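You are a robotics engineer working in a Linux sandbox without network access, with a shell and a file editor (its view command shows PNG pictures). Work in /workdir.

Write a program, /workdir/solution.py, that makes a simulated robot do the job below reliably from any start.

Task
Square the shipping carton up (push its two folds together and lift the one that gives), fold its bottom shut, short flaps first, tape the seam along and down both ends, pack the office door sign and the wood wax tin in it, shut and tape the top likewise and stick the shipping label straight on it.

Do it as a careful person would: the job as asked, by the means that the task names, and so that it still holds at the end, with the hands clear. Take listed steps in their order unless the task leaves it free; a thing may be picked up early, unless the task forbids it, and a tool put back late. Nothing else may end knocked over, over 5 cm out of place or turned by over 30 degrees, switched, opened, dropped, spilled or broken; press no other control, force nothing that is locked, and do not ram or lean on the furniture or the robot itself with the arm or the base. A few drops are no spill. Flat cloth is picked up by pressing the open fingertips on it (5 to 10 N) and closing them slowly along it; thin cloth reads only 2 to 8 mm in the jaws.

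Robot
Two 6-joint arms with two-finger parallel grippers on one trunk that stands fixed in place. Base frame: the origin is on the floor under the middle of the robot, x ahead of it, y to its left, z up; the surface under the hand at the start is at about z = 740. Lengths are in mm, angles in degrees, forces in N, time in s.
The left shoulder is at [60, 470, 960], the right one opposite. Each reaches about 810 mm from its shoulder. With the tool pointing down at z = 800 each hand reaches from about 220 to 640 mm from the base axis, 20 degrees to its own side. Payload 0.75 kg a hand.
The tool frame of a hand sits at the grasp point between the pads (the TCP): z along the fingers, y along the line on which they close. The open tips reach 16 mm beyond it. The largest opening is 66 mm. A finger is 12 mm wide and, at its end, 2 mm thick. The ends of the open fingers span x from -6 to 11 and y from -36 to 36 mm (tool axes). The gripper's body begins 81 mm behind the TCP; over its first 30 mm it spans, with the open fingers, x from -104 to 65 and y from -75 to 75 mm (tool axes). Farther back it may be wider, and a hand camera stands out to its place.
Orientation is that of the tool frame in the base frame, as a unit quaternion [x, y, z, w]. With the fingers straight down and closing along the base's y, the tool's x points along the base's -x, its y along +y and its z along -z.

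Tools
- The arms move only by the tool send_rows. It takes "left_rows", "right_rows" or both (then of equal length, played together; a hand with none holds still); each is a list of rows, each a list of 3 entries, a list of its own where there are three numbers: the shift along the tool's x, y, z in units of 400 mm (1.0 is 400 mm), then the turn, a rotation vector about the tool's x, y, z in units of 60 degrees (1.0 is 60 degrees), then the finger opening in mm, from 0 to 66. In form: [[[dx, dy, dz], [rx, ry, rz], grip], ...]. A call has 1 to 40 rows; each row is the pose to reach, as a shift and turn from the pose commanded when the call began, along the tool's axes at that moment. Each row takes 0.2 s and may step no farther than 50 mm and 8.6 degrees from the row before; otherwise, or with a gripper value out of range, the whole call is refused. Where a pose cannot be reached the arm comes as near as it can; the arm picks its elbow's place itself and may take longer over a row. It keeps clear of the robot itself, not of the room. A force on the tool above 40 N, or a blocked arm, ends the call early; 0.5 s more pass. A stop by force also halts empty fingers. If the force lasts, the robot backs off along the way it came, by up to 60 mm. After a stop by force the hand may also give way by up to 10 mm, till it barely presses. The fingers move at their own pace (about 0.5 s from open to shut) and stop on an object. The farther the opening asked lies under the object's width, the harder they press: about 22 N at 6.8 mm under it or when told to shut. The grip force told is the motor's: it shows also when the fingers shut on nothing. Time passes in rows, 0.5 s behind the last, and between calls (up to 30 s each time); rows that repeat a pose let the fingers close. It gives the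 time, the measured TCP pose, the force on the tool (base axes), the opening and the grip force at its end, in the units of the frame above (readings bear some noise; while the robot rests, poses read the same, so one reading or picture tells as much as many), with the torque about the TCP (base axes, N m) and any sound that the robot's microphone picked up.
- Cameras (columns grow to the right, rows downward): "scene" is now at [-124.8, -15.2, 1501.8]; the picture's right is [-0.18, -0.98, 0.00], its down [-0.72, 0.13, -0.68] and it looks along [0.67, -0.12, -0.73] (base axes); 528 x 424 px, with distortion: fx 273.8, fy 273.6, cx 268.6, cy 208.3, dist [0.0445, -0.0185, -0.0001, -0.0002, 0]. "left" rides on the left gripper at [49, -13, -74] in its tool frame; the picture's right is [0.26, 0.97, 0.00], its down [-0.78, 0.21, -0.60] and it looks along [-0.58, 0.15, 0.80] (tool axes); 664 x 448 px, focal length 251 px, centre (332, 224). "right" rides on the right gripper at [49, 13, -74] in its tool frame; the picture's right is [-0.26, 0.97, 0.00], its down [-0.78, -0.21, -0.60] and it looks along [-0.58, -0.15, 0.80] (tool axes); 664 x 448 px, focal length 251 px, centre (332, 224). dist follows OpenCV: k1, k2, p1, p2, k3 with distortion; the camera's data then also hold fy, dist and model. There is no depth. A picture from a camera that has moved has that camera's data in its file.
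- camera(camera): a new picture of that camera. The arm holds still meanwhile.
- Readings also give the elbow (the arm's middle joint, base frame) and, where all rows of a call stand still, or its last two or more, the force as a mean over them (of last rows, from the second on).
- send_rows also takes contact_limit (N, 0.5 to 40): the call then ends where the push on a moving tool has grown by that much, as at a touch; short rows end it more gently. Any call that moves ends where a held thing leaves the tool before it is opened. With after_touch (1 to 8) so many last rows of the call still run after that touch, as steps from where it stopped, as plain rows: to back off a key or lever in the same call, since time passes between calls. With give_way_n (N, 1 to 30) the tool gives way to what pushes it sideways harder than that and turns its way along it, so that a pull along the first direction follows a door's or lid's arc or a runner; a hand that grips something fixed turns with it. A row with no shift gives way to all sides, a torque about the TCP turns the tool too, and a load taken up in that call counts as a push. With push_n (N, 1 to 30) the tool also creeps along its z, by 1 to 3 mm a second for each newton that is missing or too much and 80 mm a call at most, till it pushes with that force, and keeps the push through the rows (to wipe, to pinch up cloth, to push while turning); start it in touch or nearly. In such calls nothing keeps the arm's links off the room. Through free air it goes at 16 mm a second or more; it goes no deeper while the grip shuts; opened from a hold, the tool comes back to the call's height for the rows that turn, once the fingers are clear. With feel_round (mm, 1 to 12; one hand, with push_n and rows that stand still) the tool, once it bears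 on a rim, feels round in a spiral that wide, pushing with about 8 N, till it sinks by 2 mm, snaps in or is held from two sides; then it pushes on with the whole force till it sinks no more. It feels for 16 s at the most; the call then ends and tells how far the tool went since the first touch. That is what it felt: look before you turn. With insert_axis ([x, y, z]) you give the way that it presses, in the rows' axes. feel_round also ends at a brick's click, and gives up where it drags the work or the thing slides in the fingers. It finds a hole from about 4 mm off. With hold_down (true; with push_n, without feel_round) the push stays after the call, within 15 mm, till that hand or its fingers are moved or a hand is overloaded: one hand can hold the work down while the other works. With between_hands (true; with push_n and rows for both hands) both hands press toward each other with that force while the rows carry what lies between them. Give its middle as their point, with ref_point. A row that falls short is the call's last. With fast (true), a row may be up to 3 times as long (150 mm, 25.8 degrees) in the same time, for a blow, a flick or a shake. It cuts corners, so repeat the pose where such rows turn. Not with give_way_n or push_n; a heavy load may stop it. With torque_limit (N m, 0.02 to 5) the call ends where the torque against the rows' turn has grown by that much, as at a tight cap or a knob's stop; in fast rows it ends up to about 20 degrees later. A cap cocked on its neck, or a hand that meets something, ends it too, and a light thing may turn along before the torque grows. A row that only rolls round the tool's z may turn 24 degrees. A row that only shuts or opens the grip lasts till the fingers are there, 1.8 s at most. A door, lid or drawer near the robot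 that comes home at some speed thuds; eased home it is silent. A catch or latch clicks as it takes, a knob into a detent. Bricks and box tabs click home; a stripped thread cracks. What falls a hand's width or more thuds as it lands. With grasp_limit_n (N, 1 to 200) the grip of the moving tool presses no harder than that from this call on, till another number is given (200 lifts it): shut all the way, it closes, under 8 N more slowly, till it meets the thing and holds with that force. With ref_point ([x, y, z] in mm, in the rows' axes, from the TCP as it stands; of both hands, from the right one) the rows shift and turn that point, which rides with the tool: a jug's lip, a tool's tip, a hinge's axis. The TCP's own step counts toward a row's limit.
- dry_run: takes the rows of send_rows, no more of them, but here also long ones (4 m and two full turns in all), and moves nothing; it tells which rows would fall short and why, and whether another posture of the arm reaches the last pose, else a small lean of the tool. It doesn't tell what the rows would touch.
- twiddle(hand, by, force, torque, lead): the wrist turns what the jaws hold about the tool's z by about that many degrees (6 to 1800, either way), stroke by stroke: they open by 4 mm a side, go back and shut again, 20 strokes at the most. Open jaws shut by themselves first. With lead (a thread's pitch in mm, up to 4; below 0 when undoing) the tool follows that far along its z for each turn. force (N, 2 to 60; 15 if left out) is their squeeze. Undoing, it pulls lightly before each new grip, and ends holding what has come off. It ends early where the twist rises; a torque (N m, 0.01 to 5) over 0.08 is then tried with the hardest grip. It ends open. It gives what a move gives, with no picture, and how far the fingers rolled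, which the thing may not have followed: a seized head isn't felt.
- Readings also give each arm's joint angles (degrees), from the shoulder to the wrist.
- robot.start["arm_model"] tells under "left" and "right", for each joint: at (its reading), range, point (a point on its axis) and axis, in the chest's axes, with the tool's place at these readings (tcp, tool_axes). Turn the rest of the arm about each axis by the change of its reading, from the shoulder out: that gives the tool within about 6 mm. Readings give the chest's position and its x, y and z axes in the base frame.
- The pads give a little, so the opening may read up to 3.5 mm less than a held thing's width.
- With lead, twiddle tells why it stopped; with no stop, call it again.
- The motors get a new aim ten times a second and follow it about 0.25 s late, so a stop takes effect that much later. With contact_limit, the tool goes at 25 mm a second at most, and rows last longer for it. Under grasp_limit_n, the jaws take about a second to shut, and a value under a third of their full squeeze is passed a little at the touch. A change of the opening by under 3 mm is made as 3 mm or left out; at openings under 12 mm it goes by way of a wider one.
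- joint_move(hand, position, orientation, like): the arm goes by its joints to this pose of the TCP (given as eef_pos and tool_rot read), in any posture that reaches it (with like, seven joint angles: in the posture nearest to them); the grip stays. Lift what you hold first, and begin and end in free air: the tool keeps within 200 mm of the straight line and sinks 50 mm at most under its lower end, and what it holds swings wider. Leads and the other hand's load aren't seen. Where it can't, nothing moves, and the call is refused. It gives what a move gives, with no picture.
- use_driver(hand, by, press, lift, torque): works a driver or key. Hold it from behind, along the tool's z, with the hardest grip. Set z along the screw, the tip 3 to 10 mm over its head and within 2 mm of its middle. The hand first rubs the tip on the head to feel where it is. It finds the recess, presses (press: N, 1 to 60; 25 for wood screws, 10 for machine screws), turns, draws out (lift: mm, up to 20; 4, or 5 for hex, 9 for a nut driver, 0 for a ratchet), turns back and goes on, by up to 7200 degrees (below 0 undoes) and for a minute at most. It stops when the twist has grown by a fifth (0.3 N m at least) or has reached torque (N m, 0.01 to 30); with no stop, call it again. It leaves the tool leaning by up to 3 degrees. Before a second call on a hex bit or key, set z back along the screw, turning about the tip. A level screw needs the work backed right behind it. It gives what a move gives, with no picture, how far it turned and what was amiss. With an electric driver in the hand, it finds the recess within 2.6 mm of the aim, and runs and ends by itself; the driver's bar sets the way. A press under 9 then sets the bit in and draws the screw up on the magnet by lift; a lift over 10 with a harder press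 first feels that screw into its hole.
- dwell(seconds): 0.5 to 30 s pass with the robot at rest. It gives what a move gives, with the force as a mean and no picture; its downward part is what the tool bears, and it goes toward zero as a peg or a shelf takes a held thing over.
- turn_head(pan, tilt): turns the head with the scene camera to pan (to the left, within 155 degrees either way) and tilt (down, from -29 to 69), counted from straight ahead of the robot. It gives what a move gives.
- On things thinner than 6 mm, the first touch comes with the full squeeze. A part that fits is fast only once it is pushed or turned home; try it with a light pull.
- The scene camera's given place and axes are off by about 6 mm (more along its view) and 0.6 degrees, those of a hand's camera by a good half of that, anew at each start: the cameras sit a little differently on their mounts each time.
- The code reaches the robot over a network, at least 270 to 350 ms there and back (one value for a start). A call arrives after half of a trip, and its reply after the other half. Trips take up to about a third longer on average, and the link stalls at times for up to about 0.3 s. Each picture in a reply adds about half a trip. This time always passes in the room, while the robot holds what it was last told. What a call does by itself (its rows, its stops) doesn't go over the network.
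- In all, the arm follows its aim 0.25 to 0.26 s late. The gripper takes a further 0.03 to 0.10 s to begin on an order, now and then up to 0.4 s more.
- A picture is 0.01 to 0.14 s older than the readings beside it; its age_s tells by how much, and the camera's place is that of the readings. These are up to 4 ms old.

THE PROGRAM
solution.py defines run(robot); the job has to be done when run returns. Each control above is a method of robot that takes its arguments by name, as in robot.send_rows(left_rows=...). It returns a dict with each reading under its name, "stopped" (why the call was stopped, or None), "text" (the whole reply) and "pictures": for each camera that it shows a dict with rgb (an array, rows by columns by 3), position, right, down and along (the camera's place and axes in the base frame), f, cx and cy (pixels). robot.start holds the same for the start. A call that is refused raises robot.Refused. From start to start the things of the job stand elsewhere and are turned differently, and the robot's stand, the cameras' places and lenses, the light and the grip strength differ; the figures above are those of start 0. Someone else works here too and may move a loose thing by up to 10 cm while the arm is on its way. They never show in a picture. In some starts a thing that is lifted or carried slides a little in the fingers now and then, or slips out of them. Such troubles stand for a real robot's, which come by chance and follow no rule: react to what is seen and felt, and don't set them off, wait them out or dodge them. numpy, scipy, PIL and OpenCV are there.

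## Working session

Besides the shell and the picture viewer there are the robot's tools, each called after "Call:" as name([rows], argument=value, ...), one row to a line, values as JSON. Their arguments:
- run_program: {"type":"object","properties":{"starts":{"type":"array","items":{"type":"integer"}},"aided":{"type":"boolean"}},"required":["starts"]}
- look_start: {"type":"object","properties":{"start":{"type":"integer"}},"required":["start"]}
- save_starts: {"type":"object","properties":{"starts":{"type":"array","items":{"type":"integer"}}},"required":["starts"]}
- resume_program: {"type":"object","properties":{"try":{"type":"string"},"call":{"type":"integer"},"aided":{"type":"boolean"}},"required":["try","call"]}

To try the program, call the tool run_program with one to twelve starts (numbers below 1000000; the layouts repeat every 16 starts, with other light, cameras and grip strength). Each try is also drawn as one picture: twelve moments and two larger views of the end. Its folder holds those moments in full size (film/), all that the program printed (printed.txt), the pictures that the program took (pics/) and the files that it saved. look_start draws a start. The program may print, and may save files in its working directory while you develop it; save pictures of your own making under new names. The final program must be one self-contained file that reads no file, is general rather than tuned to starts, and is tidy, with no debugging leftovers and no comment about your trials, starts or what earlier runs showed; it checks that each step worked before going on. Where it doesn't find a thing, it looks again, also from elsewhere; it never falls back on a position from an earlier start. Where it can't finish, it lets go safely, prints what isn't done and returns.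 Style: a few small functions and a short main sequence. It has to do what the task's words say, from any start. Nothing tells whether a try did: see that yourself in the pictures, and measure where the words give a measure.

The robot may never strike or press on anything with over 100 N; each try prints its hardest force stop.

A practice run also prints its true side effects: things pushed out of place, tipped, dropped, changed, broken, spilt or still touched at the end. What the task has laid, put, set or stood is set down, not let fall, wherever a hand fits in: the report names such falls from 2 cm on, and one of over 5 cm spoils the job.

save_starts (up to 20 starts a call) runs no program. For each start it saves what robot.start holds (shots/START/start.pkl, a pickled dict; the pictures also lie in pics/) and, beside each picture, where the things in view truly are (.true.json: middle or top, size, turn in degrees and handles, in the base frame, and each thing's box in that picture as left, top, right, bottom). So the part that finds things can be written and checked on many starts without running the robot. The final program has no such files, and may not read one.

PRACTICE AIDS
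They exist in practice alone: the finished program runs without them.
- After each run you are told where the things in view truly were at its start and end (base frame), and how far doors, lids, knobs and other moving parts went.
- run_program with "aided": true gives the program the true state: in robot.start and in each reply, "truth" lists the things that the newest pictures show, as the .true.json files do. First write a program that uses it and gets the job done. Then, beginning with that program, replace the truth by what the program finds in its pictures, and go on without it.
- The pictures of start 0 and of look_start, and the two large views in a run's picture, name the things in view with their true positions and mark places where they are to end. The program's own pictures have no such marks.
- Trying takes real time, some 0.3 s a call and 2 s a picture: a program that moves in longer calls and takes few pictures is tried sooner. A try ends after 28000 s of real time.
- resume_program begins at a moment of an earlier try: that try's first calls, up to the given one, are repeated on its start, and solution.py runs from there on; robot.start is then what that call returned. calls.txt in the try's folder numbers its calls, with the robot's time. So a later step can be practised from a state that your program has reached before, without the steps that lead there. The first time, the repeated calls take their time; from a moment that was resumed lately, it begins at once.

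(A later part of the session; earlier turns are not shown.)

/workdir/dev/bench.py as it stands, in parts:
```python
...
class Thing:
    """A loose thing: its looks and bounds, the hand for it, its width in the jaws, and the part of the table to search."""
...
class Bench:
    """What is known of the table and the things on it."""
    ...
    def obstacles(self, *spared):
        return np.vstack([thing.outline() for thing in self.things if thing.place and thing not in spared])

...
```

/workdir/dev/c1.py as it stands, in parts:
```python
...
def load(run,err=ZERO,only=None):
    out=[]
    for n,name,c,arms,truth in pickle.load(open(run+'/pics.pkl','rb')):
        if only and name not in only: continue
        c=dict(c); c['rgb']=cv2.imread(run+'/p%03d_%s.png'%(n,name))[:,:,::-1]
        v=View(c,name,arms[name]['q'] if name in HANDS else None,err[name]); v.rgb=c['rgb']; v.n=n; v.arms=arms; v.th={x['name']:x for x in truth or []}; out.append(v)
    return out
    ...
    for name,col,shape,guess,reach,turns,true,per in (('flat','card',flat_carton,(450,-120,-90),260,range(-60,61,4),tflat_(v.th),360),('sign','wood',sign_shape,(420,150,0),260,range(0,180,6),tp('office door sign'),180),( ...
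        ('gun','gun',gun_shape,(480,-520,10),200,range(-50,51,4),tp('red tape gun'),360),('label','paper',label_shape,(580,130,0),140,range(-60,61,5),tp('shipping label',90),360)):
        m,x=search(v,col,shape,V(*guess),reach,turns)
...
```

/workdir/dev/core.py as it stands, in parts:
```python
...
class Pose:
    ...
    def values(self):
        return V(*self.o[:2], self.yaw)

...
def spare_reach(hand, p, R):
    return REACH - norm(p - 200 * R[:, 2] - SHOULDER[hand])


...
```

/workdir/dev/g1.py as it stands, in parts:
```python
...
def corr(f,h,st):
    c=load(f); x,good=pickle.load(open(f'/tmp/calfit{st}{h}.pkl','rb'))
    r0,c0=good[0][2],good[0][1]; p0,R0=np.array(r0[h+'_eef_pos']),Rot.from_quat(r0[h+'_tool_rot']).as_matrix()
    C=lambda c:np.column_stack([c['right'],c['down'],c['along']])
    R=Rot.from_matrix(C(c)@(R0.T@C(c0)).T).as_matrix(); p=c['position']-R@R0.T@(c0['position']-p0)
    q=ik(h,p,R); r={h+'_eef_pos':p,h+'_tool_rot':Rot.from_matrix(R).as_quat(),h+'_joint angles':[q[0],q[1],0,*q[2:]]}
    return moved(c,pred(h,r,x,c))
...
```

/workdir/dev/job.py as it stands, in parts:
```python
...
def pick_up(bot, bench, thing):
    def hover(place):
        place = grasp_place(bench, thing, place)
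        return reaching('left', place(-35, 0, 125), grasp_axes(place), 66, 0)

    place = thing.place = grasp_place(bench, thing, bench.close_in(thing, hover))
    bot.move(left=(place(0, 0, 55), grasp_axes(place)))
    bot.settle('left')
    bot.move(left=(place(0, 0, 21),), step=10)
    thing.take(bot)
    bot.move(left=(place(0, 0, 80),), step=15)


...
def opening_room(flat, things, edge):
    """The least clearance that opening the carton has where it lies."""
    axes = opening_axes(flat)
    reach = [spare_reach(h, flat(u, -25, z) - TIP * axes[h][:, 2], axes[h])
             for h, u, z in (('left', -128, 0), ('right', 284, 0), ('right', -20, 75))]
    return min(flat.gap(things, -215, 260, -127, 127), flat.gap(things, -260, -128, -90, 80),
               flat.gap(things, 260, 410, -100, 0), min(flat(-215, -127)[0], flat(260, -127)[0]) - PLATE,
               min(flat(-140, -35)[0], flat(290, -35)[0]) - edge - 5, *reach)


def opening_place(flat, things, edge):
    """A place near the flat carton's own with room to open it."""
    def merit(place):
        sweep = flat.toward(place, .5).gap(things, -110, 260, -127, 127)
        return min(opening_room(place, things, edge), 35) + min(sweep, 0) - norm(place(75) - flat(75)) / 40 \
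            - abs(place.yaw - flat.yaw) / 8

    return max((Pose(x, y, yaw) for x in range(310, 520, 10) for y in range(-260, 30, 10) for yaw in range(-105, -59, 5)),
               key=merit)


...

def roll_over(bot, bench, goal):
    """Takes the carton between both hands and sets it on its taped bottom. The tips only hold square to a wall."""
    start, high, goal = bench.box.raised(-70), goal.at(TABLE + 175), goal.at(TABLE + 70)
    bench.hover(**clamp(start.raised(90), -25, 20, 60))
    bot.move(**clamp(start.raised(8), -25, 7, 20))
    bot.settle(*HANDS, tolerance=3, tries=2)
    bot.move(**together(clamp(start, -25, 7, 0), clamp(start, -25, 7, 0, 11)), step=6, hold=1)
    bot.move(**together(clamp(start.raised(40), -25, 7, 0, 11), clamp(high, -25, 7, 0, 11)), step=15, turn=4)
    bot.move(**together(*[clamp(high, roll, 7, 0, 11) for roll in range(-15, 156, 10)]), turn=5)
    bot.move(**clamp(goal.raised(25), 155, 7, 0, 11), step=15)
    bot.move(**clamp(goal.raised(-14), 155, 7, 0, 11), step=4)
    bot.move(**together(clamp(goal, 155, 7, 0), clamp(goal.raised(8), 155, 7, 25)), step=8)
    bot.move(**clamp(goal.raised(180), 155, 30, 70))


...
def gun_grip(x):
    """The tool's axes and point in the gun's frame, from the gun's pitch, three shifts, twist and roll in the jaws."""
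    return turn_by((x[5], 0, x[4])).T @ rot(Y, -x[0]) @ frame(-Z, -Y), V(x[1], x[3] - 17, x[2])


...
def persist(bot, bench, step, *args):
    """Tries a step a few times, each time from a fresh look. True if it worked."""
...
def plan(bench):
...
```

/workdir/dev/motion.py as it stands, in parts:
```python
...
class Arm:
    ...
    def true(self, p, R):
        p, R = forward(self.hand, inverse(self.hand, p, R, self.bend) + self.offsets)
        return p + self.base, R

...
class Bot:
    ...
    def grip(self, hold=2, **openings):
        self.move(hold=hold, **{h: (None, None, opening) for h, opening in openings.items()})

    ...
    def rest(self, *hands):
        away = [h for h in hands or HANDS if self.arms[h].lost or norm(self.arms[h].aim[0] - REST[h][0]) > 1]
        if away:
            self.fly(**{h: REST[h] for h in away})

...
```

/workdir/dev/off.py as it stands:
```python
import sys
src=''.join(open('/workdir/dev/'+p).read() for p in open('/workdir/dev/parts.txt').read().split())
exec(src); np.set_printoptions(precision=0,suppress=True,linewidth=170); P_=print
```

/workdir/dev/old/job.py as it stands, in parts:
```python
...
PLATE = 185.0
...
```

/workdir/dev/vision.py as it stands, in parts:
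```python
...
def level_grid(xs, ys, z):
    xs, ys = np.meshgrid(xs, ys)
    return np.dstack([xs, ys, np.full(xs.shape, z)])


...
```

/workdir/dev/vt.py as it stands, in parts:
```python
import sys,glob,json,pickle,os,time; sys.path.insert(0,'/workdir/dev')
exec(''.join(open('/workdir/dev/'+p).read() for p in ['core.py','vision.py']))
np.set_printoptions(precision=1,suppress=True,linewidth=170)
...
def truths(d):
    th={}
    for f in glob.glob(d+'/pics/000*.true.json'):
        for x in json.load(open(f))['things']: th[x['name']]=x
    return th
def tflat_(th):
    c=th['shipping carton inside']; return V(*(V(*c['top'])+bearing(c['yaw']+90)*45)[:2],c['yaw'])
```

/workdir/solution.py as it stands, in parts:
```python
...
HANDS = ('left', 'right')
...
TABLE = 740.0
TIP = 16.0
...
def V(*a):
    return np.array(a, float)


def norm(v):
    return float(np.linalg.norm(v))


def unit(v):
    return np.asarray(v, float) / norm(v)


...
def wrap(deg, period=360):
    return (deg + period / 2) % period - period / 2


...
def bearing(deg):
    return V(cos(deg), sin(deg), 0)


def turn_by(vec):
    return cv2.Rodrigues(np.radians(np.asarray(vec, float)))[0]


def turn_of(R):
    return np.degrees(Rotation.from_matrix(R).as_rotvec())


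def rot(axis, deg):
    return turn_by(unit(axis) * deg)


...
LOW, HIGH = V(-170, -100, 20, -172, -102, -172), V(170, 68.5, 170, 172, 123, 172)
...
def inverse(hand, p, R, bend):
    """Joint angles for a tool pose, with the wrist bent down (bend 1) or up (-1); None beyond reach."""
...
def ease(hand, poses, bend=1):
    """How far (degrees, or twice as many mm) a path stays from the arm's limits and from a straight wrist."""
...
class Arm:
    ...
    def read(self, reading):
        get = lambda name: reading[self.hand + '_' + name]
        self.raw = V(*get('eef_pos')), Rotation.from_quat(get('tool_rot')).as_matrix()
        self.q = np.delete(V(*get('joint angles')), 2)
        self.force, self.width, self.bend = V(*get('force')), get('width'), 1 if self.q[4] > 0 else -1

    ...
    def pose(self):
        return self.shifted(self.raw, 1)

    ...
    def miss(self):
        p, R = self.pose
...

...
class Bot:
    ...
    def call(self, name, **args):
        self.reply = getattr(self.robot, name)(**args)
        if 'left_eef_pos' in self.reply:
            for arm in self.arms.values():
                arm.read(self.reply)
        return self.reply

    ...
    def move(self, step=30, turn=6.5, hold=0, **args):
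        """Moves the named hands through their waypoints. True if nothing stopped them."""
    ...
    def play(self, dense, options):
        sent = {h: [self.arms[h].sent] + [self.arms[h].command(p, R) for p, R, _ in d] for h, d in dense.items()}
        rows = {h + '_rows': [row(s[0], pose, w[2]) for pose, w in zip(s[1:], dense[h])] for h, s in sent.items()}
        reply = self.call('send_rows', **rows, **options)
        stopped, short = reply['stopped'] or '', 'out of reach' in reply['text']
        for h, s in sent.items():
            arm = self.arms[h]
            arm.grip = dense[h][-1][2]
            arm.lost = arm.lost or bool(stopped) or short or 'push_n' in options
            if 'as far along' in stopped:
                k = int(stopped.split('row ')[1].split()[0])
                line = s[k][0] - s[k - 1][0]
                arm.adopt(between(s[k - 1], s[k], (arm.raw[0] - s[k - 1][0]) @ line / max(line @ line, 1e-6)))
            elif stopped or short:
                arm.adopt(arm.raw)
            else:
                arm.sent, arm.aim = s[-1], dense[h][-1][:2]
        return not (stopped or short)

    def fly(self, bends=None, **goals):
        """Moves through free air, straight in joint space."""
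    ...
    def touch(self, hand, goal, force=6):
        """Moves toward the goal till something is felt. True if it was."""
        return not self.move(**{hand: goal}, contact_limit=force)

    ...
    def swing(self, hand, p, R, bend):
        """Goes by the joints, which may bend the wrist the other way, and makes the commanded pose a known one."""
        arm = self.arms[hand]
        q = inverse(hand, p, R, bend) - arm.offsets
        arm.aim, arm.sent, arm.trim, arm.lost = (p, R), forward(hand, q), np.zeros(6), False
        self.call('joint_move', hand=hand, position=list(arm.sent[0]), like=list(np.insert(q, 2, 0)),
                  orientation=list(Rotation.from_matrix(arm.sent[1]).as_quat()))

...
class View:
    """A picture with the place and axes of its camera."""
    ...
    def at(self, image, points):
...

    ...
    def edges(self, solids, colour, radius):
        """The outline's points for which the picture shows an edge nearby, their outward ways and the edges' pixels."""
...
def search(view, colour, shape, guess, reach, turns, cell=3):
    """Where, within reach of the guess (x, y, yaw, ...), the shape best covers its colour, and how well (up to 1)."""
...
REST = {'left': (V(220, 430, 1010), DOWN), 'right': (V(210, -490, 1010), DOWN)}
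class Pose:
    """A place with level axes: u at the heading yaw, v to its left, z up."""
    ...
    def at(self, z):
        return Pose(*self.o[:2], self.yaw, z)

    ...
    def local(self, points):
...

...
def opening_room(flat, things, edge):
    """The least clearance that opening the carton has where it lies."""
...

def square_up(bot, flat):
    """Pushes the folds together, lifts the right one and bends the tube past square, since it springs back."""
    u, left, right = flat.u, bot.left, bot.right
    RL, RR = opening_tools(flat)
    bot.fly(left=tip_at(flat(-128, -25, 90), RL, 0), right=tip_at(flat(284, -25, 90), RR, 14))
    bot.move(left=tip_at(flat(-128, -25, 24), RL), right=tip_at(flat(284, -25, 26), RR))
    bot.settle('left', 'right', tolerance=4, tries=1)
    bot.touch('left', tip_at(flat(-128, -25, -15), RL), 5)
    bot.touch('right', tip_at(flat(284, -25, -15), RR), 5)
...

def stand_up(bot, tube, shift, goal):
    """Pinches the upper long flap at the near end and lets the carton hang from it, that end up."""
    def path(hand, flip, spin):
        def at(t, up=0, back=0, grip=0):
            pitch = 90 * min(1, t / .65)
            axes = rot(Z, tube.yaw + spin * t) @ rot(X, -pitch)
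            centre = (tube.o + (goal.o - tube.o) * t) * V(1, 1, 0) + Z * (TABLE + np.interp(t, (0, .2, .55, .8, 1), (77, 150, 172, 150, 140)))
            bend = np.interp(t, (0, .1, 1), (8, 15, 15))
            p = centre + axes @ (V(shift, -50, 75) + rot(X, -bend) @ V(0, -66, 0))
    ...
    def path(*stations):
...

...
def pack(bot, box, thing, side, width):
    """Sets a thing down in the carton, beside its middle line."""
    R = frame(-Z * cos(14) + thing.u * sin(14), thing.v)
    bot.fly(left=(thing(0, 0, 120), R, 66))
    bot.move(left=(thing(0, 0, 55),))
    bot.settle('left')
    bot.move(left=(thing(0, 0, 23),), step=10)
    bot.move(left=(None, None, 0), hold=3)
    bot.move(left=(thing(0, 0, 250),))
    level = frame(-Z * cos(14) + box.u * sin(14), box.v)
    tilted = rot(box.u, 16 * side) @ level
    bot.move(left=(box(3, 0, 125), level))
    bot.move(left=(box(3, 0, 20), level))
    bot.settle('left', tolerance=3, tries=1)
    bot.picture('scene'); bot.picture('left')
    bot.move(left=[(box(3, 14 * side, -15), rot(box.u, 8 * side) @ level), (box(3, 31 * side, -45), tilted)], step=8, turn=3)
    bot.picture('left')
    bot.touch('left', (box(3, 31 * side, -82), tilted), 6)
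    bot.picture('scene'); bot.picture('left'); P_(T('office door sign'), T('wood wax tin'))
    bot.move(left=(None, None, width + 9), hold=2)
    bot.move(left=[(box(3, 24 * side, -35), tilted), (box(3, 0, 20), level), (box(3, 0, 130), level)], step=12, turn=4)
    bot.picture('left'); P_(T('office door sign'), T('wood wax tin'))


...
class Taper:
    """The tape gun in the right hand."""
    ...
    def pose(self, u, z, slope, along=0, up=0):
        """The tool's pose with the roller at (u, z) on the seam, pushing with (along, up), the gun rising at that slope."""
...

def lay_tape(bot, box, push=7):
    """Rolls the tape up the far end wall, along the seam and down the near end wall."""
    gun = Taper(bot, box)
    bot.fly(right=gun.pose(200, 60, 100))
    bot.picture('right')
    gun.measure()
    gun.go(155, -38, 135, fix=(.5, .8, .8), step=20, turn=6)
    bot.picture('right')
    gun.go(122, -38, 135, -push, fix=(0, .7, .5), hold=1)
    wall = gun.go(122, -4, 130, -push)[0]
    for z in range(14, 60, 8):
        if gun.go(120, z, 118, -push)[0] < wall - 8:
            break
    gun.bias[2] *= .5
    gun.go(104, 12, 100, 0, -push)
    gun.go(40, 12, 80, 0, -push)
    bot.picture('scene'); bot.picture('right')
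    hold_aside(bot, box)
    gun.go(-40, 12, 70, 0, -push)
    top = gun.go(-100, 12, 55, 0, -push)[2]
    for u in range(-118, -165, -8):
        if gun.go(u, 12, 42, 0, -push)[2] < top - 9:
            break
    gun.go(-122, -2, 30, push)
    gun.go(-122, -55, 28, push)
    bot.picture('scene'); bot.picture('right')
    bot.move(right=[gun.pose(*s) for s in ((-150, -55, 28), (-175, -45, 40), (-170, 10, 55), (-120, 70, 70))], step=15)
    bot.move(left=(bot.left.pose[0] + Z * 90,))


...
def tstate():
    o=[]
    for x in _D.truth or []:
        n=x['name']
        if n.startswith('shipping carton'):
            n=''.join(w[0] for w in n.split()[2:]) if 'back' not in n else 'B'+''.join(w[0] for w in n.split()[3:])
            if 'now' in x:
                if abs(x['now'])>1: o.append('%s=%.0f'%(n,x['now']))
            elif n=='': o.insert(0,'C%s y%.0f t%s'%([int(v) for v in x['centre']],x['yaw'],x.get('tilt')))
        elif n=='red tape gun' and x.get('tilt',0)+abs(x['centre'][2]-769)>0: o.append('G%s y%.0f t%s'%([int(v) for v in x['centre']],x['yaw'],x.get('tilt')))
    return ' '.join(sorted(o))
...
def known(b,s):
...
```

```bash
cd /workdir/dev; cat > dbg.py <<'EOF'


# ---------------------------------------------------------------- DEV ONLY
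import pickle as _pk, base64 as _b64, traceback as _tb, json as _js
np.set_printoptions(precision=1, suppress=True, linewidth=190)
class _D: n=0; log={}; out=open('log.txt','w'); pics=[]; truth=None; t=0; known={}; step=0
def P_(*a): print(*a,file=_D.out,flush=True)
def T(name):
    for x in _D.truth or []:
        if x['name']==name: return x
def I_(v): return '['+' '.join('%d'%round(float(x)) for x in v)+']'
def tstate():
    o=[]
    for x in _D.truth or []:
        n=x['name']
        if n.startswith('shipping carton'):
            n=''.join(w[0] for w in n.split()[2:]) if 'back' not in n else 'B'+''.join(w[0] for w in n.split()[3:])
            if 'now' in x:
                if abs(x['now'])>1 and n not in('Bw','rw') and not(n.endswith('bf') and _D.step>6 and x['now']>86): o.append('%s=%.0f'%(n,x['now']))
            elif n=='': o.append('C%s y%.0f t%s'%(I_(x['centre']),x['yaw'],x.get('tilt')))
    return ' '.join(sorted(o))
_call=Bot.call
def call(self,name,**a):
    r=_call(self,name,**a); _D.n+=1; _D.t=r.get('clock',_D.t)
    if r.get('truth'):
        _D.truth=r['truth']
        for x in r['truth']:
            if x['name'] in ('office door sign','wood wax tin','red tape gun','label feeder','leaflet','shipping label'):
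                old=_D.known.get(x['name'])
                if old is not None and norm(V(*x['centre'])-old)>8 and not any(a.grip<1 for a in self.arms.values()) and (x['name'] in('label feeder','leaflet') or x['centre'][2]<775): P_('   MOVED',x['name'],I_(old),I_(x['centre']),x.get('tilt'))
                _D.known[x['name']]=V(*x['centre'])
    if name=='camera':
        _D.pics.append((_D.n,a['camera'],{k:v for k,v in r['pictures'][a['camera']].items() if k!='rgb'},{h:dict(x.__dict__) for h,x in self.arms.items()},_D.truth,dict(errors=self.errors,gains=self.gains.get(a['camera']),bench=_bs(_D.bench),step=_D.step)))
        cv2.imwrite('p%03d_%s.png'%(_D.n,a['camera']),r['pictures'][a['camera']]['rgb'][:,:,::-1])
        if _D.step: P_('#%d pic %s'%(_D.n,a['camera']))
    ex=[l for l in r['text'].split('\n') if not l.startswith(('left_','right_','chest','head','clock','left joints','right joints','taken','stops so','stopped'))]
    if ex: P_('   !',' | '.join(ex)[:200])
    return r
Bot.call=call
_play=Bot.play
def play(self,dense,options):
    st=_play(self,dense,options)
    s='#%d %.0fs %s'%(_D.n,_D.t,next((f.name for f in _tb.extract_stack()[::-1] if f.name not in('play','push_on','move','fly','hover','rest','grip','settle','go','take','let_go')),''))
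    for h in dense:
        a=self.arms[h]; m=-a.miss()
        s+=' %s%s e%s F%s w%.0f'%(h[0].upper(),I_(a.pose[0]),I_(m[:3]),I_(a.force),a.width)
    if _D.step: P_(s,('STOP '+st[11:70]) if st else '',tstate())
    return st
Bot.play=play
def _pv(p): return None if p is None else (*p.values,p.o[2])
def _vp(v): return None if v is None else Pose(*v)
def _bs(b): return dict(edge=b.edge,site=_pv(b.site),box=_pv(b.box),shape=b.shape and b.shape.__name__,state=b.state,grip=b.grip,things=[(_pv(t.place),_pv(t.home),t.held) for t in b.things])
def _restore(b,s):
    b.edge,b.site,b.box,b.shape,b.state,b.grip=s['edge'],_vp(s['site']),_vp(s['box']),s['shape'] and globals()[s['shape']],s['state'],s['grip']
    for t,(p,h,held) in zip(b.things,s['things']): t.place,t.home,t.held=_vp(p),_vp(h),held
def _mark(bot,bench):
    _D.log[_D.n]=_pk.dumps(({h:a.__dict__ for h,a in bot.arms.items()},bot.errors,bot.gains,_bs(bench),_D.n,_D.step))
    _pk.dump(_D.log,open('states.pkl','wb')); _pk.dump(_D.pics,open('pics.pkl','wb'))
def tbox():
    c=T('shipping carton inside'); a,b=T('shipping carton'),T('shipping carton back wall')
    if a and b and a.get('tilt',0)>60: return (V(*a['centre'])+V(*b['centre']))[:2]/2,a['yaw']
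    if a and a.get('tilt',0)<30 and c: return (V(*c['top'])+bearing(c['yaw']+90)*45)[:2],c['yaw']
_sc=Bench.sight_carton
def sight_carton(self,view,states,guess,reach,turns):
    ms=[search(view,'card',shape,np.r_[guess,state],reach,turns)[0] for shape,state in states] if len(states)>1 else []
    m,shape,x=r=_sc(self,view,states,guess,reach,turns); t=tbox()
    P_('   CARTON %s %.2f'%(shape.__name__,m),I_(x),I_(np.array(ms)*100),'err '+I_([*(x[:2]-t[0]),wrap(x[2]-t[1],180)]) if t else '',tstate())
    return r
Bench.sight_carton=sight_carton
_TN={'door sign':'office door sign','wax tin':'wood wax tin','tape gun':'red tape gun','label':'shipping label'}
_sight=Thing.sight
def sight(self,view,guess,reach,turns):
    p=_sight(self,view,guess,reach,turns); t=T(_TN[self.name]); m=search(view,self.colour,self.shape,guess,reach,turns if len(self.turns)>1 else [0])[0]
    P_('   SIGHT',self.name,view.name,'%.2f'%m,p and I_(p.values),'err '+str(V(*(p.o[:2]-t['centre'][:2]),wrap(p.yaw-t['yaw']-90*(self.name=='label'),180)*(self.name!='wax tin'))) if p and t else t and t['centre'])
    return p
Thing.sight=sight
_sg=sight_grip
def sight_grip(bot,bench):
    try: _sg(bot,bench)
    finally:
        g=T('red tape gun'); e=''
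        if g:
            (p,R),(A,pt)=bot.right.pose,gun_grip(bench.grip); e=R.T@(p-R@A.T@pt-V(*g['centre']))
        P_('   GRIP',bench.grip,e)
_go=Taper.go
def go(self,*a,**k):
    r=_go(self,*a,**k); t=tbox(); P_('   roller',a[:2],I_(r),'box moved '+I_([*self.bench.box.local(V(*t[0],0))[:2],wrap(t[1]-self.bench.box.yaw,180)]) if t else ''); return r
Taper.go=go
CAMP={'left':V(49,-13,-74),'right':V(49,13,-74)}
def camaxes(h):
    s=1 if h=='left' else -1
    a=unit(V(-.58,.15*s,.8)); r=unit(V(.26*s,.97,0)); r=unit(r-a*(r@a)); return np.column_stack([r,np.cross(a,r),a])
def dview(h,eye,target,up):
    a=unit(target-eye); r=unit(np.cross(a,up)); R=np.column_stack([r,np.cross(a,r),a])@camaxes(h).T
    return eye-R@CAMP[h],R
def look(b,h,eye,target):
    opts=[]
    for a in range(0,360,30):
        d=unit(target-eye); up=rot(d,a)@unit(np.cross(d,Y+X*.1)); p=dview(h,eye,target,up); opts.append((min(ease(h,[p]),20)+min(p[0][2]-TIP-780,0)+min((p[0]+p[1]@V(-104,0,-95))[2]-800,0)-norm(turn_of(p[1].T@b.arms[h].aim[1]))/30,p))
    e,p=max(opts,key=lambda o:o[0])
    if e>-3: b.fly(**{h:p}); b.view(h); b.move(**{h:(b.arms[h].aim[0]+Z*80,)})
def run(robot):
    st=robot.start; extra=0
    if 'left_eef_pos' not in st:
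        st=robot.dwell(seconds=.5); extra=1; r0=robot
        class W:
            start=st
            def __getattr__(s,k): return getattr(r0,k)
        robot=W()
    bot=Bot(robot); bench=_D.bench=Bench(bot); _D.truth=st.get('truth')
    if globals().get('RESUME'):
        arms,bot.errors,bot.gains,s,_D.n,_D.step=_pk.loads(_b64.b64decode(RESUME)); _D.n+=extra; _restore(bench,s)
        for h in HANDS: bot.arms[h].__dict__.update(arms[h])
    steps=plan(bench); out=[]
    try:
        while _D.step<min(len(steps),globals().get('LAST',99)):
            name,step,*args=steps[_D.step]; _mark(bot,bench); P_('=== %d %s #%d %.0fs'%(_D.step,name,_D.n,_D.t))
            def logged(*a):
                try: step(*a)
                except Trouble as t: P_('*** TROUBLE',t); raise
            if not persist(bot,bench,logged,*args): print('FAILED at',name); P_('*** FAILED'); break
            _D.step+=1
    except Exception:
        P_(_tb.format_exc()); print(_tb.format_exc()[-600:])
    _mark(bot,bench); P_('=== end %d #%d %.0fs'%(_D.step,_D.n,_D.t)); print('step',_D.step,'%.0fs'%_D.t)
EOF
cat > mk.py <<'EOF'
import sys,glob,pickle,base64,os
# mk.py LAST [run call] | mk.py final
a=sys.argv[1:]
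open('/workdir/solution.py','w').write('def run(robot): raise SystemExit("build failed")')
parts=[p for p in open('/workdir/dev/parts.txt').read().split()]
src=''.join(open('/workdir/dev/'+p).read() for p in parts+['dbg.py']*(a[0]!='final'))
if a[0]!='final': src+='\nLAST=%s\n'%a[0]
if len(a)>1:
    run=sorted(glob.glob('/workdir/runs/'+a[1]+'*'))[-1]
    src+='\nRESUME=%r\n'%base64.b64encode(pickle.load(open(run+'/states.pkl','rb'))[int(a[2])]).decode()
    print(run)
open('/workdir/solution.py','w').write(src); compile(src,'s','exec')
EOF
cat > fake.py <<'EOF'
# offline check of reach, joint margins and row limits over the 16 layouts, with perfect perception
import sys,glob,json,traceback,collections
exec(''.join(open('/workdir/dev/'+p).read() for p in open('/workdir/dev/parts.txt').read().split()))
np.set_printoptions(precision=1,suppress=True,linewidth=170)
EDGE=json.load(open('/workdir/dev/edges.json'))
def truths(d):
    th={}
    for f in glob.glob(d+'/pics/000*.true.json'):
        for x in json.load(open(f))['things']: th[x['name']]=x
    return th
def where(): return next((f.name for f in traceback.extract_stack()[::-1] if f.name not in('where','reply','send_rows','joint_move','call','play','push_on','move','fly','hover','rest','grip','settle','go','take','let_go','resync','close_in','<lambda>')),'')
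class Fake:
    class Refused(Exception): pass
    def __init__(s):
        s.pose={h:REST[h] for h in HANDS}; s.w=dict(left=66,right=66); s.worst=collections.defaultdict(lambda:99); s.t=0; s.start=s.reply()
    def reply(s,stopped=None):
        r=dict(stopped=stopped,text=''); s.t+=.85
        for h in HANDS:
            p,R=s.pose[h]; r.update({h+'_eef_pos':p,h+'_tool_rot':Rotation.from_matrix(R).as_quat(),h+'_joint angles':np.insert(inverse(h,p,R,1),2,0),h+'_force':[0,0,0],h+'_width':max(s.w[h],3)})
        return r
    def send_rows(s,**a):
        s.t+=.2*len(a.get('left_rows') or a['right_rows'])
        for h in HANDS:
            if h+'_rows' in a:
                p,R=s.pose[h]; last=np.zeros(3),np.zeros(3); P=[(p,R)]
                for d,r,g in a[h+'_rows']:
                    d,r=V(*d)*400,V(*r)*60
                    if norm(d-last[0])>50 or max(norm(r-last[1]),norm(turn_of(turn_by(last[1]).T@turn_by(r))))>8.6: print('   ROW',where(),h,norm(d-last[0]),norm(r-last[1]))
                    last=d,r; P.append((p+R@d,R@turn_by(r))); s.w[h]=g
                    if 'contact_limit' in a and (P[-1][0]+TIP*P[-1][1][:,2])[2]<744: P[-1]=(P[-1][0]+Z*(744-(P[-1][0]+TIP*P[-1][1][:,2])[2]),P[-1][1]); s.pose[h]=P[-1]; return s.reply('touch')
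                s.pose[h]=P[-1]; k=where()+':'+h[0]; s.worst[k]=min(s.worst[k],ease(h,P[1:]))
        return s.reply()
    def joint_move(s,hand,position,orientation,like): s.pose[hand]=V(*position),Rotation.from_quat(orientation).as_matrix(); return s.reply()
    def dwell(s,seconds): s.t+=seconds; return s.reply()
Bot.view=lambda s,n:None
def take(s,bot): bot.grip(**{s.hand:0}); s.held=True
Thing.take=take; Thing.still_held=lambda s,b:s.held
Bench.find=lambda s,t,v=None:(v is None and t is not s.gun and s.bot.rest(),t.place)[1]
Bench.close_in=lambda s,t,hover:(s.bot.fly(**{t.hand:hover(t.place)}),t.place)[1]
Bench.hover=lambda s,**g:s.bot.fly(**g)
Bench.carton=lambda s,*a,clear=True,**k:(clear and s.bot.rest(),s.box)[1]
Bench.free_spot=lambda s,t:Pose(s.edge+100,340 if t is s.tin else 290,0)
sight_grip=lambda *a:None; look=lambda *a:None
def after(name,f):
    g=globals()[name]
    def h(bot,bench,*a): g(bot,bench,*a); f(bench,*a)
    globals()[name]=h
def setb(b,shape,state,p=None): b.shape,b.state,b.box=shape,V(*state),(p or b.box).at(TOPS[shape])
after('drag',lambda b,g:(print('   drag',b.box.values,'->',g.values,'%.0f %.0f'%(opening_room(b.box,b.obstacles(),b.edge),opening_room(g,b.obstacles(),b.edge))),setb(b,lying,[2],g)))
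after('square_up',lambda b:setb(b,lying,[65]))
after('stand_up',lambda b:setb(b,inverted,(65,0,0,0,0),b.site))
after('carry',lambda b,g,*a:setb(b,b.shape,OPEN,g))
after('lay_tape',lambda b:setb(b,b.shape,SHUT))
after('swivel',lambda b,g:setb(b,inverted,SHUT,g))
after('roll_over',lambda b,g:setb(b,upright,OPEN,g))
tot=collections.defaultdict(list)
for s in [int(x) for x in sys.argv[1:]] or range(16):
    th=truths('/workdir/shots/%d'%s); f=Fake(); bot=Bot(f); b=Bench(bot); b.edge=EDGE[s]; b.site=Pose(max(340,b.edge+75),-90,-41)
    for t,n,o in zip(b.things,('office door sign','wood wax tin','red tape gun','shipping label'),(0,0,0,90)):
        x=th.get(n) or next(truths('/workdir/shots/%d'%k)[n] for k in (s+16,s+32) if n in truths('/workdir/shots/%d'%k)); t.place=Pose(*x['centre'][:2],wrap(x['yaw']+o,180))
    c=th['shipping carton inside']; setb(b,lying,[2],Pose(*(V(*c['top'])+bearing(c['yaw']+90)*45)[:2],c['yaw']))
    print(s,'edge',b.edge)
    for name,step,*args in plan(b)[2:]:
        try: step(bot,b,*args)
        except Trouble as t: print('   TROUBLE',name,t)
    print('   %.0fs'%f.t,{k:round(v) for k,v in f.worst.items() if v<5})
EOF
cat > /tmp/edge.py <<'EOF'
import sys; sys.path.insert(0,'/workdir/dev')
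from vt import *
E=[]
for s in range(16):
    view=View(pickle.load(open('/workdir/shots/%d/start.pkl'%s,'rb'))['pictures']['scene'],'scene',None,np.zeros(6)); xs=np.arange(150,450,2)
    share = view.at(view.table, level_grid(xs, np.arange(-400, 341, 20), TABLE)).mean(0)
    E.append(float(xs[gaussian_filter1d(share, 4, order=1).argmax()]))
print(E); json.dump(E,open('/workdir/dev/edges.json','w'))
EOF
python3 /tmp/edge.py; time python3 fake.py 0 1 2
```

```text
[236.0, 244.0, 226.0, 274.0, 236.0, 272.0, 320.0, 234.0, 288.0, 226.0, 298.0, 230.0, 232.0, 328.0, 222.0, 224.0]
0 edge 236.0
   drag [ 501.  -161.5 -120. ] -> [340. -30. -90.] -77 21
   901s {'pick_up:l': 1, 'set_down:l': 5, 'shut_long_flaps:l': 4, 'take_gun:r': 4, 'roll_over:l': -5, 'roll_over:r': -4, 'pack:l': 2}
1 edge 244.0
   drag [ 394.9 -138.6  -87. ] -> [340. -20. -90.] -43 21
   870s {'pick_up:l': 2, 'shut_long_flaps:l': 4, 'roll_over:l': -5, 'roll_over:r': -4, 'pack:l': 2}
2 edge 226.0
   drag [ 355.5 -152.4  -75. ] -> [ 380. -200. -105.] -44 -3
   886s {'pick_up:l': 0, 'set_down:l': 4, 'square_up:l': 3, 'shut_long_flaps:l': 4, 'roll_over:l': -5, 'roll_over:r': -4, 'pack:l': 4, 'take_label:l': -3, 'stick_label:l': 1}
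real	0m12.134s
user	0m12.302s
sys	0m0.036s
```

```bash
cd /workdir/dev; python3 fake.py 2>&1 | sed "s/'//g; s/  */ /g" | paste -sd' ' | sed 's/ \([0-9]* edge\)/\n\1/g' | cut -c1-330; python3 lay.py
```

```text
0 edge 236.0  drag [ 501. -161.5 -120. ] -> [340. -30. -90.] -77 21  901s {pick_up:l: 1, set_down:l: 5, shut_long_flaps:l: 4, take_gun:r: 4, roll_over:l: -5, roll_over:r: -4, pack:l: 2}
1 edge 244.0  drag [ 394.9 -138.6 -87. ] -> [340. -20. -90.] -43 21  870s {pick_up:l: 2, shut_long_flaps:l: 4, roll_over:l: -5, roll_over:r: -4, pack:l: 2}
2 edge 226.0  drag [ 355.5 -152.4 -75. ] -> [ 380. -200. -105.] -44 -3  886s {pick_up:l: 0, set_down:l: 4, square_up:l: 3, shut_long_flaps:l: 4, roll_over:l: -5, roll_over:r: -4, pack:l: 4, take_label:l: -3, stick_label:l: 1}
3 edge 274.0  drag [ 494.4 -210. -81. ] -> [ 410. -160. -105.] -27 19  881s {make_room:l: 0, pick_up:l: -2, shut_long_flaps:l: 3, roll_over:l: -6, roll_over:r: -4, pack:l: 0}
4 edge 236.0  drag [ 395.9 -148.9 -86. ] -> [330. -50. -90.] -46 11  874s {pick_up:l: 1, set_down:l: 5, shut_long_flaps:l: 4, roll_over:l: -5, roll_over:r: -4, pack:l: 2} Traceback (most recent call last):  File "/workdir/dev/fake.py", line 60, in <module>  x=th.get(n) or next(truths(/workdir/shots/%d%k)[n] for k in (s+16,s+32) 
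```

View /tmp/m.png

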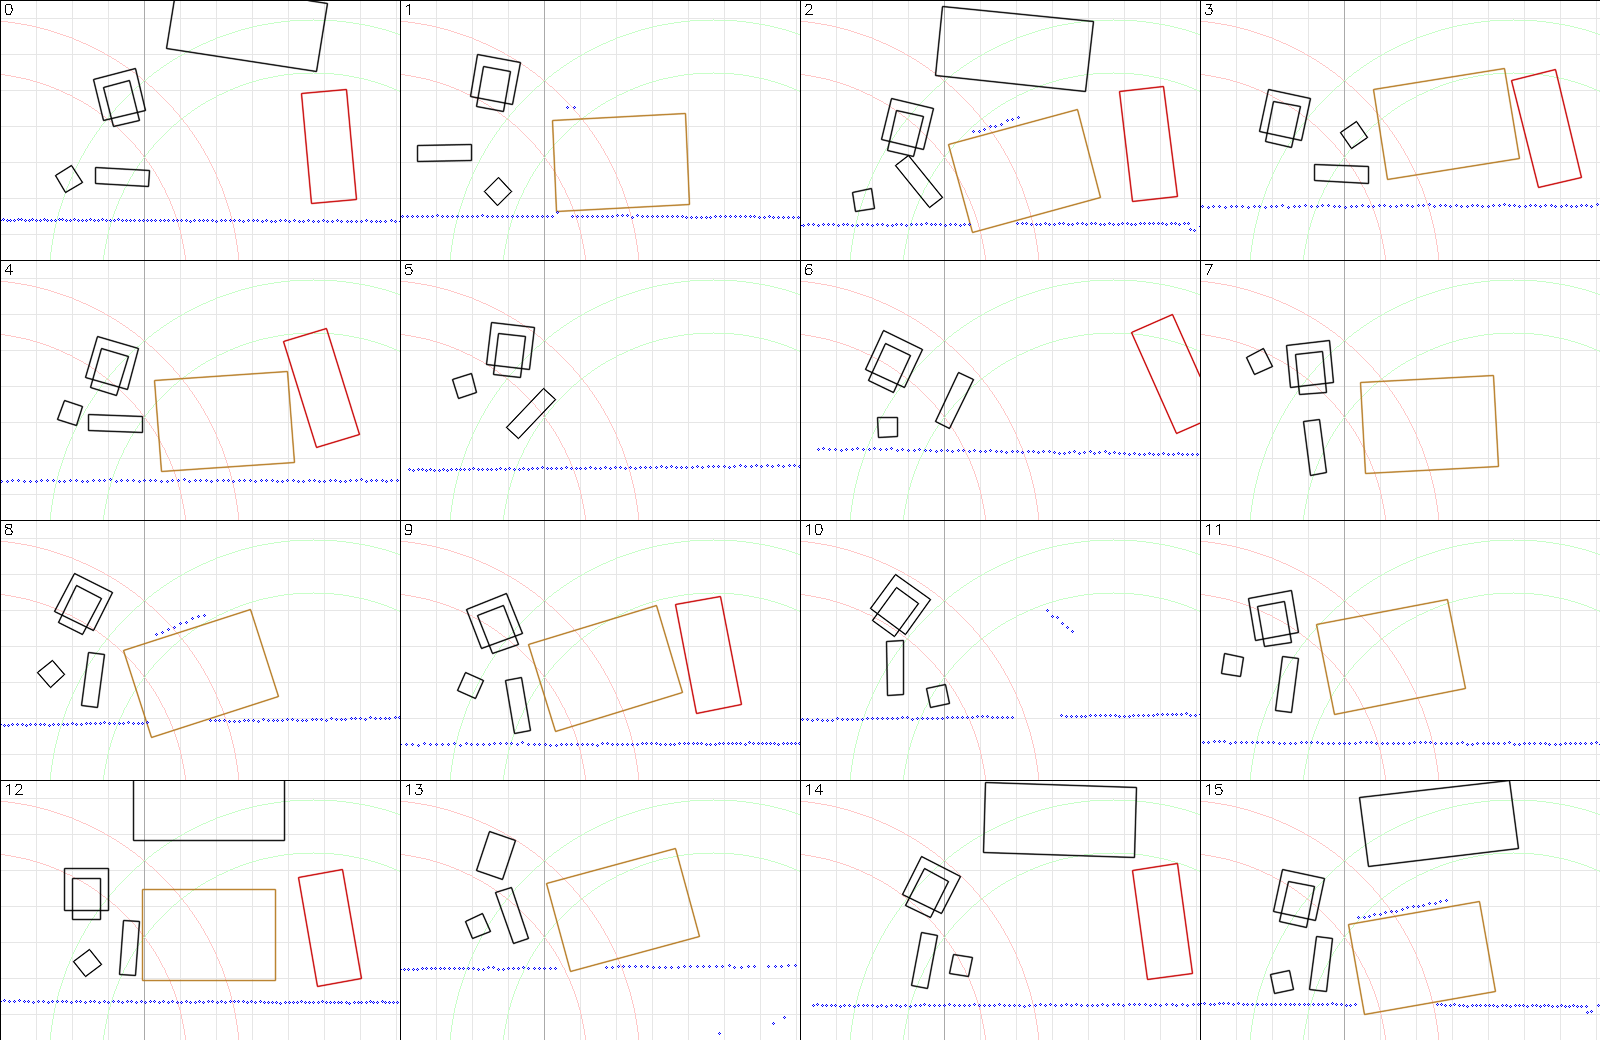

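```bash
cd /workdir/dev; cat > /tmp/db.py <<'EOF'
import sys; sys.path.insert(0,'/workdir/dev')
from vt import *
E=json.load(open('/workdir/dev/edges.json')); DB=[]
for s in range(16):
    view=View(pickle.load(open('/workdir/shots/%d/start.pkl'%s,'rb'))['pictures']['scene'],'scene',None,np.zeros(6)); th={}
    for k in (s+32,s+16,s):
        if os.path.exists('/workdir/shots/%d'%k): th.update(truths('/workdir/shots/%d'%k))
    r=[]
    for n,o in (('office door sign',0),('wood wax tin',0),('red tape gun',0),('shipping label',90)):
        if n in th: r.append([*th[n]['centre'][:2],wrap(th[n]['yaw']+o,180)])
        elif 'gun' in n: r.append(list(search(view,'gun',gun_shape,V(480,-520,10),290,range(-60,61,5))[1]))
        else: print(s,n); r.append([560,120,0])
    r.append(list(tflat_(th)) if 'shipping carton inside' in th else list(search(view,'card',flat_carton,V(450,-120,-90),260,range(-60,61,4))[1]))
    DB.append([E[s],r]); print(s,E[s],np.round(r).astype(int).tolist())
json.dump(DB,open('/workdir/dev/layouts.json','w'))
EOF
python3 /tmp/db.py
python3 - <<'EOF'
s=open('/workdir/dev/fake.py').read()
a=s.index("    th=truths('/workdir/shots/%d'%s); f=Fake()"); b=s.index("    print(s,'edge',b.edge)")
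s=s[:a]+"""    f=Fake(); bot=Bot(f); b=Bench(bot); b.edge,L=DB[s]; b.site=Pose(max(340,b.edge+75),-90,-41)
    for t,x in zip(b.things,L): t.place=Pose(*x)
    setb(b,lying,[2],Pose(*L[4]))
"""+s[b:]
s=s.replace("EDGE=json.load(open('/workdir/dev/edges.json'))","DB=json.load(open('/workdir/dev/layouts.json'))")
open('/workdir/dev/fake.py','w').write(s)
EOF
cat > fk.sh <<'EOF'
cd /workdir/dev; (python3 fake.py 0 1 2 3 4 5 6 7 > /tmp/f1 2>&1 & python3 fake.py 8 9 10 11 12 13 14 15 > /tmp/f2 2>&1; wait); cat /tmp/f1 /tmp/f2 | sed "s/'//g; s/  */ /g; s/: //g" | paste -sd' ' | sed 's/ \([0-9]* edge\)/\n\1/g' | cut -c1-330
EOF
sh fk.sh
```

```text
0 236.0 [[359, 60, 87], [353, 209, 32], [443, -514, 5], [562, 62, 14], [501, -162, -120]]
1 244.0 [[424, 276, -89], [318, 128, 43], [460, -479, 17], [603, 140, -10], [395, -139, -87]]
2 226.0 [[345, 70, 39], [294, 224, 10], [450, -567, 7], [480, 108, -13], [355, -152, -75]]
3 274.0 [[368, 7, 87], [475, -27, -56], [492, -563, 14], [505, 170, -12], [494, -210, -81]]
4 236.0 [[396, 79, 88], [425, 205, 71], [495, -493, 17], [539, 96, -16], [396, -149, -86]]
5 272.0 [[423, 37, -43], [500, 220, -74], [465, -586, 0], [585, 96, -7], [499, -171, -79]]
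6 320.0 [[460, -29, -26], [385, 156, -89], [534, -641, 24], [550, 151, -25], [547, -248, -108]]
7 234.0 [[330, 81, 8], [567, 235, -64], [477, -532, 20], [536, 91, 6], [388, -162, -87]]
8 288.0 [[406, 142, -7], [423, 258, -49], [525, -460, -5], [599, 179, -27], [401, -87, -72]]
9 226.0 [[335, 72, 10], [390, 204, 66], [476, -457, 11], [545, 128, 21], [416, -100, -73]]
10 298.0 [[439, 135, 1], [360, 17, -78], [552, -541, 15], [595, 135, -36], [501, -149, -128]]
11 230.0 [[393, 158, -7], [447, 309, 81], [477, -451, 30], [560, 192, 10], [456, -56, -79]]
12 232.0 [[384, 41, -4], [342, 157, -52], [439, -516, 10], [520, 160, 0], [420, -105, -90]]
13 328.0 [[474, 88, 19], [444, 184, -67], [549, -580, 0], [640, 133, -18], [469, -146, -75]]
14 222.0 [[349, 54, -11], [335, -47, 79], [456, -607, 8], [535, 46, -27], [493, -235, -103]]
15 224.0 [[339, 63, -7], [290, 171, 12], [372, -580, 20], [505, 130, -12], [343, -142, -80]]
0 edge 236.0  drag [ 501. -161.5 -120. ] -> [340. -30. -90.] -77 21  901s {pick_up:l1, set_down:l5, shut_long_flaps:l4, take_gun:r4, roll_over:l-5, roll_over:r-4, pack:l2}
1 edge 244.0  drag [ 394.9 -138.6 -87. ] -> [340. -20. -90.] -43 21  870s {pick_up:l2, shut_long_flaps:l4, roll_over:l-5, roll_over:r-4, pack:l2}
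2 edge 226.0  drag [ 355.5 -152.4 -75. ] -> [ 380. -200. -105.] -44 -3  886s {pick_up:l0, set_down:l4, square_up:l3, shut_long_flaps:l4, roll_over:l-5, roll_over:r-4, pack:l4, take_label:l-3, stick_label:l1}
3 edge 274.0  drag [ 494.4 -210. -81. ] -> [ 410. -160. -105.] -27 19  881s {make_room:l0, pick_up:l-2, shut_long_flaps:l3, roll_over:l-6, roll_over:r-4, pack:l0}
4 edge 236.0  drag [ 395.9 -148.9 -86. ] -> [330. -50. -90.] -46 11  874s {pick_up:l1, set_down:l5, shut_long_flaps:l4, roll_over:l-5, roll_over:r-4, pack:l2}
5 edge 272.0  drag [ 499.2 -171.4 -79. ] -> [350. -70. -90.] -50 38  879s {pick_up:l5, shut_long_flaps:l3, roll_over:l-6, roll_over:r-4, pack:l0, take_label:l-4, stick_label:l1}
6 edge 320.0  drag [ 546.8 -247.9 -108. ] -> [ 400. -180. -90.] -118 34  882s {make_room:l0, pick_up:l0, shut_long_flaps:l-1, swivel:r2, roll_over:l-8, roll_over:r-6, pack:l-4}
7 edge 234.0  drag [ 387.9 -161.6 -87. ] -> [330. -90. -90.] -46 18  894s {pick_up:l1, set_down:l4, shut_long_flaps:l4, roll_over:l-5, roll_over:r-4, pack:l3}
8 edge 288.0  drag [400.8 -87.1 -72. ] -> [380. -80. -95.] -44 23  869s {seal:r1, shut_long_flaps:l2, take_gun:r-5, lay_tape:r3, return_gun:r-4, roll_over:l-7, roll_over:r-5, pack:l0}
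9 edge 226.0  drag [416. -99.8 -73. ] -> [330. 0. -90.] -37 7  894s {pick_up:l0, set_down:l4, shut_long_flaps:l4, take_gun:r2, return_gun:r4, roll_over:l-4, roll_over:r-4}
10 edge 298.0  drag [ 501.5 -148.7 -128. ] -> [ 420. -180. -100.] -103 27  876s {square_up:l4, shut_long_flaps:l1, roll_over:l-7, roll_over:r-5, pack:l-3}
11 edge 230.0  drag [456.2 -56.4 -79. ] -> [340. -20. -90.] -46 25  860s {shut_long_flaps:l4, roll_over:l-4, roll_over:r-4}
12 edge 232.0  drag [ 420. -105. -90.] -> [320. -50. -90.] -43 8  888s {pick_up:l0, set_down:l4, shut_long_flaps:l4, roll_over:l-5, roll_over:r-4, pack:l3, take_label:l-1}
13 edge 328.0  drag [ 469.5 -146.4 -75. ] -> [440. -60. -75.] -40 36  890s {shut_long_flaps:l-2, take_gun:r3, swivel:r0, roll_over:l-9, roll_over:r-6, pack:l-4}
14 edge 222.0  drag [ 492.8 -235.1 -103. ] -> [ 320. -140. -90.] -52 8  875s {pick_up:l-1, set_down:l4, shut_long_flaps:l4, roll_over:l-5, roll_over:r-4}
15 edge 224.0  drag [ 343.3 -142.2 -80. ] -> [ 460. -180. -60.] -37 6  876s {pick_up:l0, set_down:l4, square_up:l-50, square_up:r2, stand_up:r-3, shut_long_flaps:l4, roll_over:l-5, roll_over:r-4, pack:l5, take_label:l2}
```

```bash
cd /workdir/dev; python3 - <<'EOF'
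s=open('/workdir/dev/fake.py').read()
s=s.replace("s.worst[k]=min(s.worst[k],ease(h,P[1:]))","s.worst[k]=min(s.worst[k],min(why(h,*p) for p in P[1:]),(ease(h,P[1:])+.01,'flip'))")
s=s.replace("lambda:99)","lambda:(99,''))").replace("{k:round(v) for k,v in f.worst.items() if v<5}","' '.join('%s=%d(%s)'%(k,round(v[0]),v[1]) for k,v in f.worst.items() if v[0]<4)")
s=s.replace("class Fake:","""def why(h,p,R):
    q=inverse(h,p,R,1); o=[(spare_reach(h,p,R)/2,'reach'),(q[4]-8,'straight')]+[(q[k]-LOW[k],'q%d-'%k) for k in range(6)]+[(HIGH[k]-q[k],'q%d+'%k) for k in range(6)]
    v,n=min(o); return v,n+'@%d'%p[2]
class Fake:""")
open('/workdir/dev/fake.py','w').write(s)
s=open('/workdir/dev/job.py').read()
s=s.replace("min(flat(-215, -127)[0], flat(260, -127)[0]) - PLATE,","min(flat(-215, -127)[0], flat(260, -127)[0]) - PLATE + 15,")
s=s.replace("""    return max((Pose(x, y, yaw) for x in range(310, 520, 10) for y in range(-260, 30, 10) for yaw in range(-105, -59, 5)),
               key=merit)""","""    return max((Pose(x, y, yaw) for x in range(310, int(edge) + 140, 10) for y in range(-260, 30, 10)
                for yaw in range(-105, -69, 5)), key=merit)""")
open('/workdir/dev/job.py','w').write(s)
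EOF
sh fk.sh
```

```text
0 edge 236.0  drag [ 501. -161.5 -120. ] -> [320. -30. -90.] -77 23  901s pick_up:l=1(straight@761) roll_over:l=-5(q1+@671) roll_over:r=-4(q1+@671) pack:l=2(reach@986)
1 edge 244.0  drag [ 394.9 -138.6 -87. ] -> [320. -20. -90.] -43 23  870s pick_up:l=2(straight@760) roll_over:l=-5(q1+@671) roll_over:r=-4(q1+@671) pack:l=2(reach@986)
2 edge 226.0  drag [ 355.5 -152.4 -75. ] -> [ 340. -200. -100.] -44 -0  885s pick_up:l=0(straight@760) set_down:l=4(straight@758) roll_over:l=-5(q1+@671) roll_over:r=-4(q1+@671) take_label:l=-3(q3+@744) stick_label:l=1(q3+@903)
3 edge 274.0  drag [ 494.4 -210. -81. ] -> [ 410. -160. -105.] -27 19  881s make_room:l=0(reach@859) pick_up:l=-2(q1+@760) shut_long_flaps:l=3(q5-@1014) roll_over:l=-6(q1+@671) roll_over:r=-4(q1+@671) pack:l=0(reach@950)
4 edge 236.0  drag [ 395.9 -148.9 -86. ] -> [320. -50. -90.] -46 21  873s pick_up:l=1(straight@761) roll_over:l=-5(q1+@671) roll_over:r=-4(q1+@671) pack:l=2(reach@986)
5 edge 272.0  drag [ 499.2 -171.4 -79. ] -> [370. -60. -80.] -50 34  879s shut_long_flaps:l=3(q5-@1014) roll_over:l=-6(q1+@671) roll_over:r=-4(q1+@671) pack:l=0(reach@950) take_label:l=-4(q3+@744) stick_label:l=1(q3+@903)
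6 edge 320.0  drag [ 546.8 -247.9 -108. ] -> [ 400. -180. -90.] -118 34  882s make_room:l=0(reach@859) pick_up:l=0(q1+@760) shut_long_flaps:l=-1(q5-@1014) swivel:r=2(reach@996) roll_over:l=-8(q1+@671) roll_over:r=-6(q1+@671) pack:l=-4(q1+@772)
7 edge 234.0  drag [ 387.9 -161.6 -87. ] -> [340. -70. -85.] -46 23  895s pick_up:l=1(straight@761) roll_over:l=-5(q1+@671) roll_over:r=-4(q1+@671) pack:l=3(reach@987)
8 edge 288.0  drag [400.8 -87.1 -72. ] -> [380. -80. -95.] -44 23  869s seal:r=1(straight@897) shut_long_flaps:l=2(q5-@1014) take_gun:r=-5(straight@808) lay_tape:r=3(q5-@1044) return_gun:r=-4(straight@867) roll_over:l=-7(q1+@671) roll_over:r=-5(q1+@671) pack:l=0(reach@926)
9 edge 226.0  drag [416. -99.8 -73. ] -> [ 330. -100. -95.] -37 11  894s pick_up:l=0(straight@761) set_down:l=4(straight@758) take_gun:r=2(straight@822) roll_over:l=-4(q1+@671) roll_over:r=-4(q1+@671)
10 edge 298.0  drag [ 501.5 -148.7 -128. ] -> [ 420. -180. -100.] -103 27  876s shut_long_flaps:l=1(q5-@1014) roll_over:l=-7(q1+@671) roll_over:r=-5(q1+@671) pack:l=-3(q1+@769)
11 edge 230.0  drag [456.2 -56.4 -79. ] -> [330. -20. -90.] -46 27  860s roll_over:l=-4(q1+@671) roll_over:r=-4(q1+@671)
12 edge 232.0  drag [ 420. -105. -90.] -> [320. -40. -90.] -43 16  889s pick_up:l=0(straight@761) roll_over:l=-5(q1+@671) roll_over:r=-4(q1+@671) pack:l=3(reach@987) take_label:l=-1(q3-@744)
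13 edge 328.0  drag [ 469.5 -146.4 -75. ] -> [440. -60. -75.] -40 36  890s shut_long_flaps:l=-2(q5-@1014) take_gun:r=3(straight@762) swivel:r=0(reach@994) roll_over:l=-9(q1+@671) roll_over:r=-6(q1+@671) pack:l=-4(q1+@773)
14 edge 222.0  drag [ 492.8 -235.1 -103. ] -> [ 310. -140. -90.] -52 13  875s pick_up:l=-1(straight@761) set_down:l=4(straight@758) roll_over:l=-5(q1+@671) roll_over:r=-4(q1+@671)
15 edge 224.0  drag [ 343.3 -142.2 -80. ] -> [ 320. -100. -85.] -37 5  871s pick_up:l=0(straight@761) set_down:l=4(straight@758) roll_over:l=-5(q1+@671) roll_over:r=-4(q1+@671) take_label:l=2(q3+@744)
```

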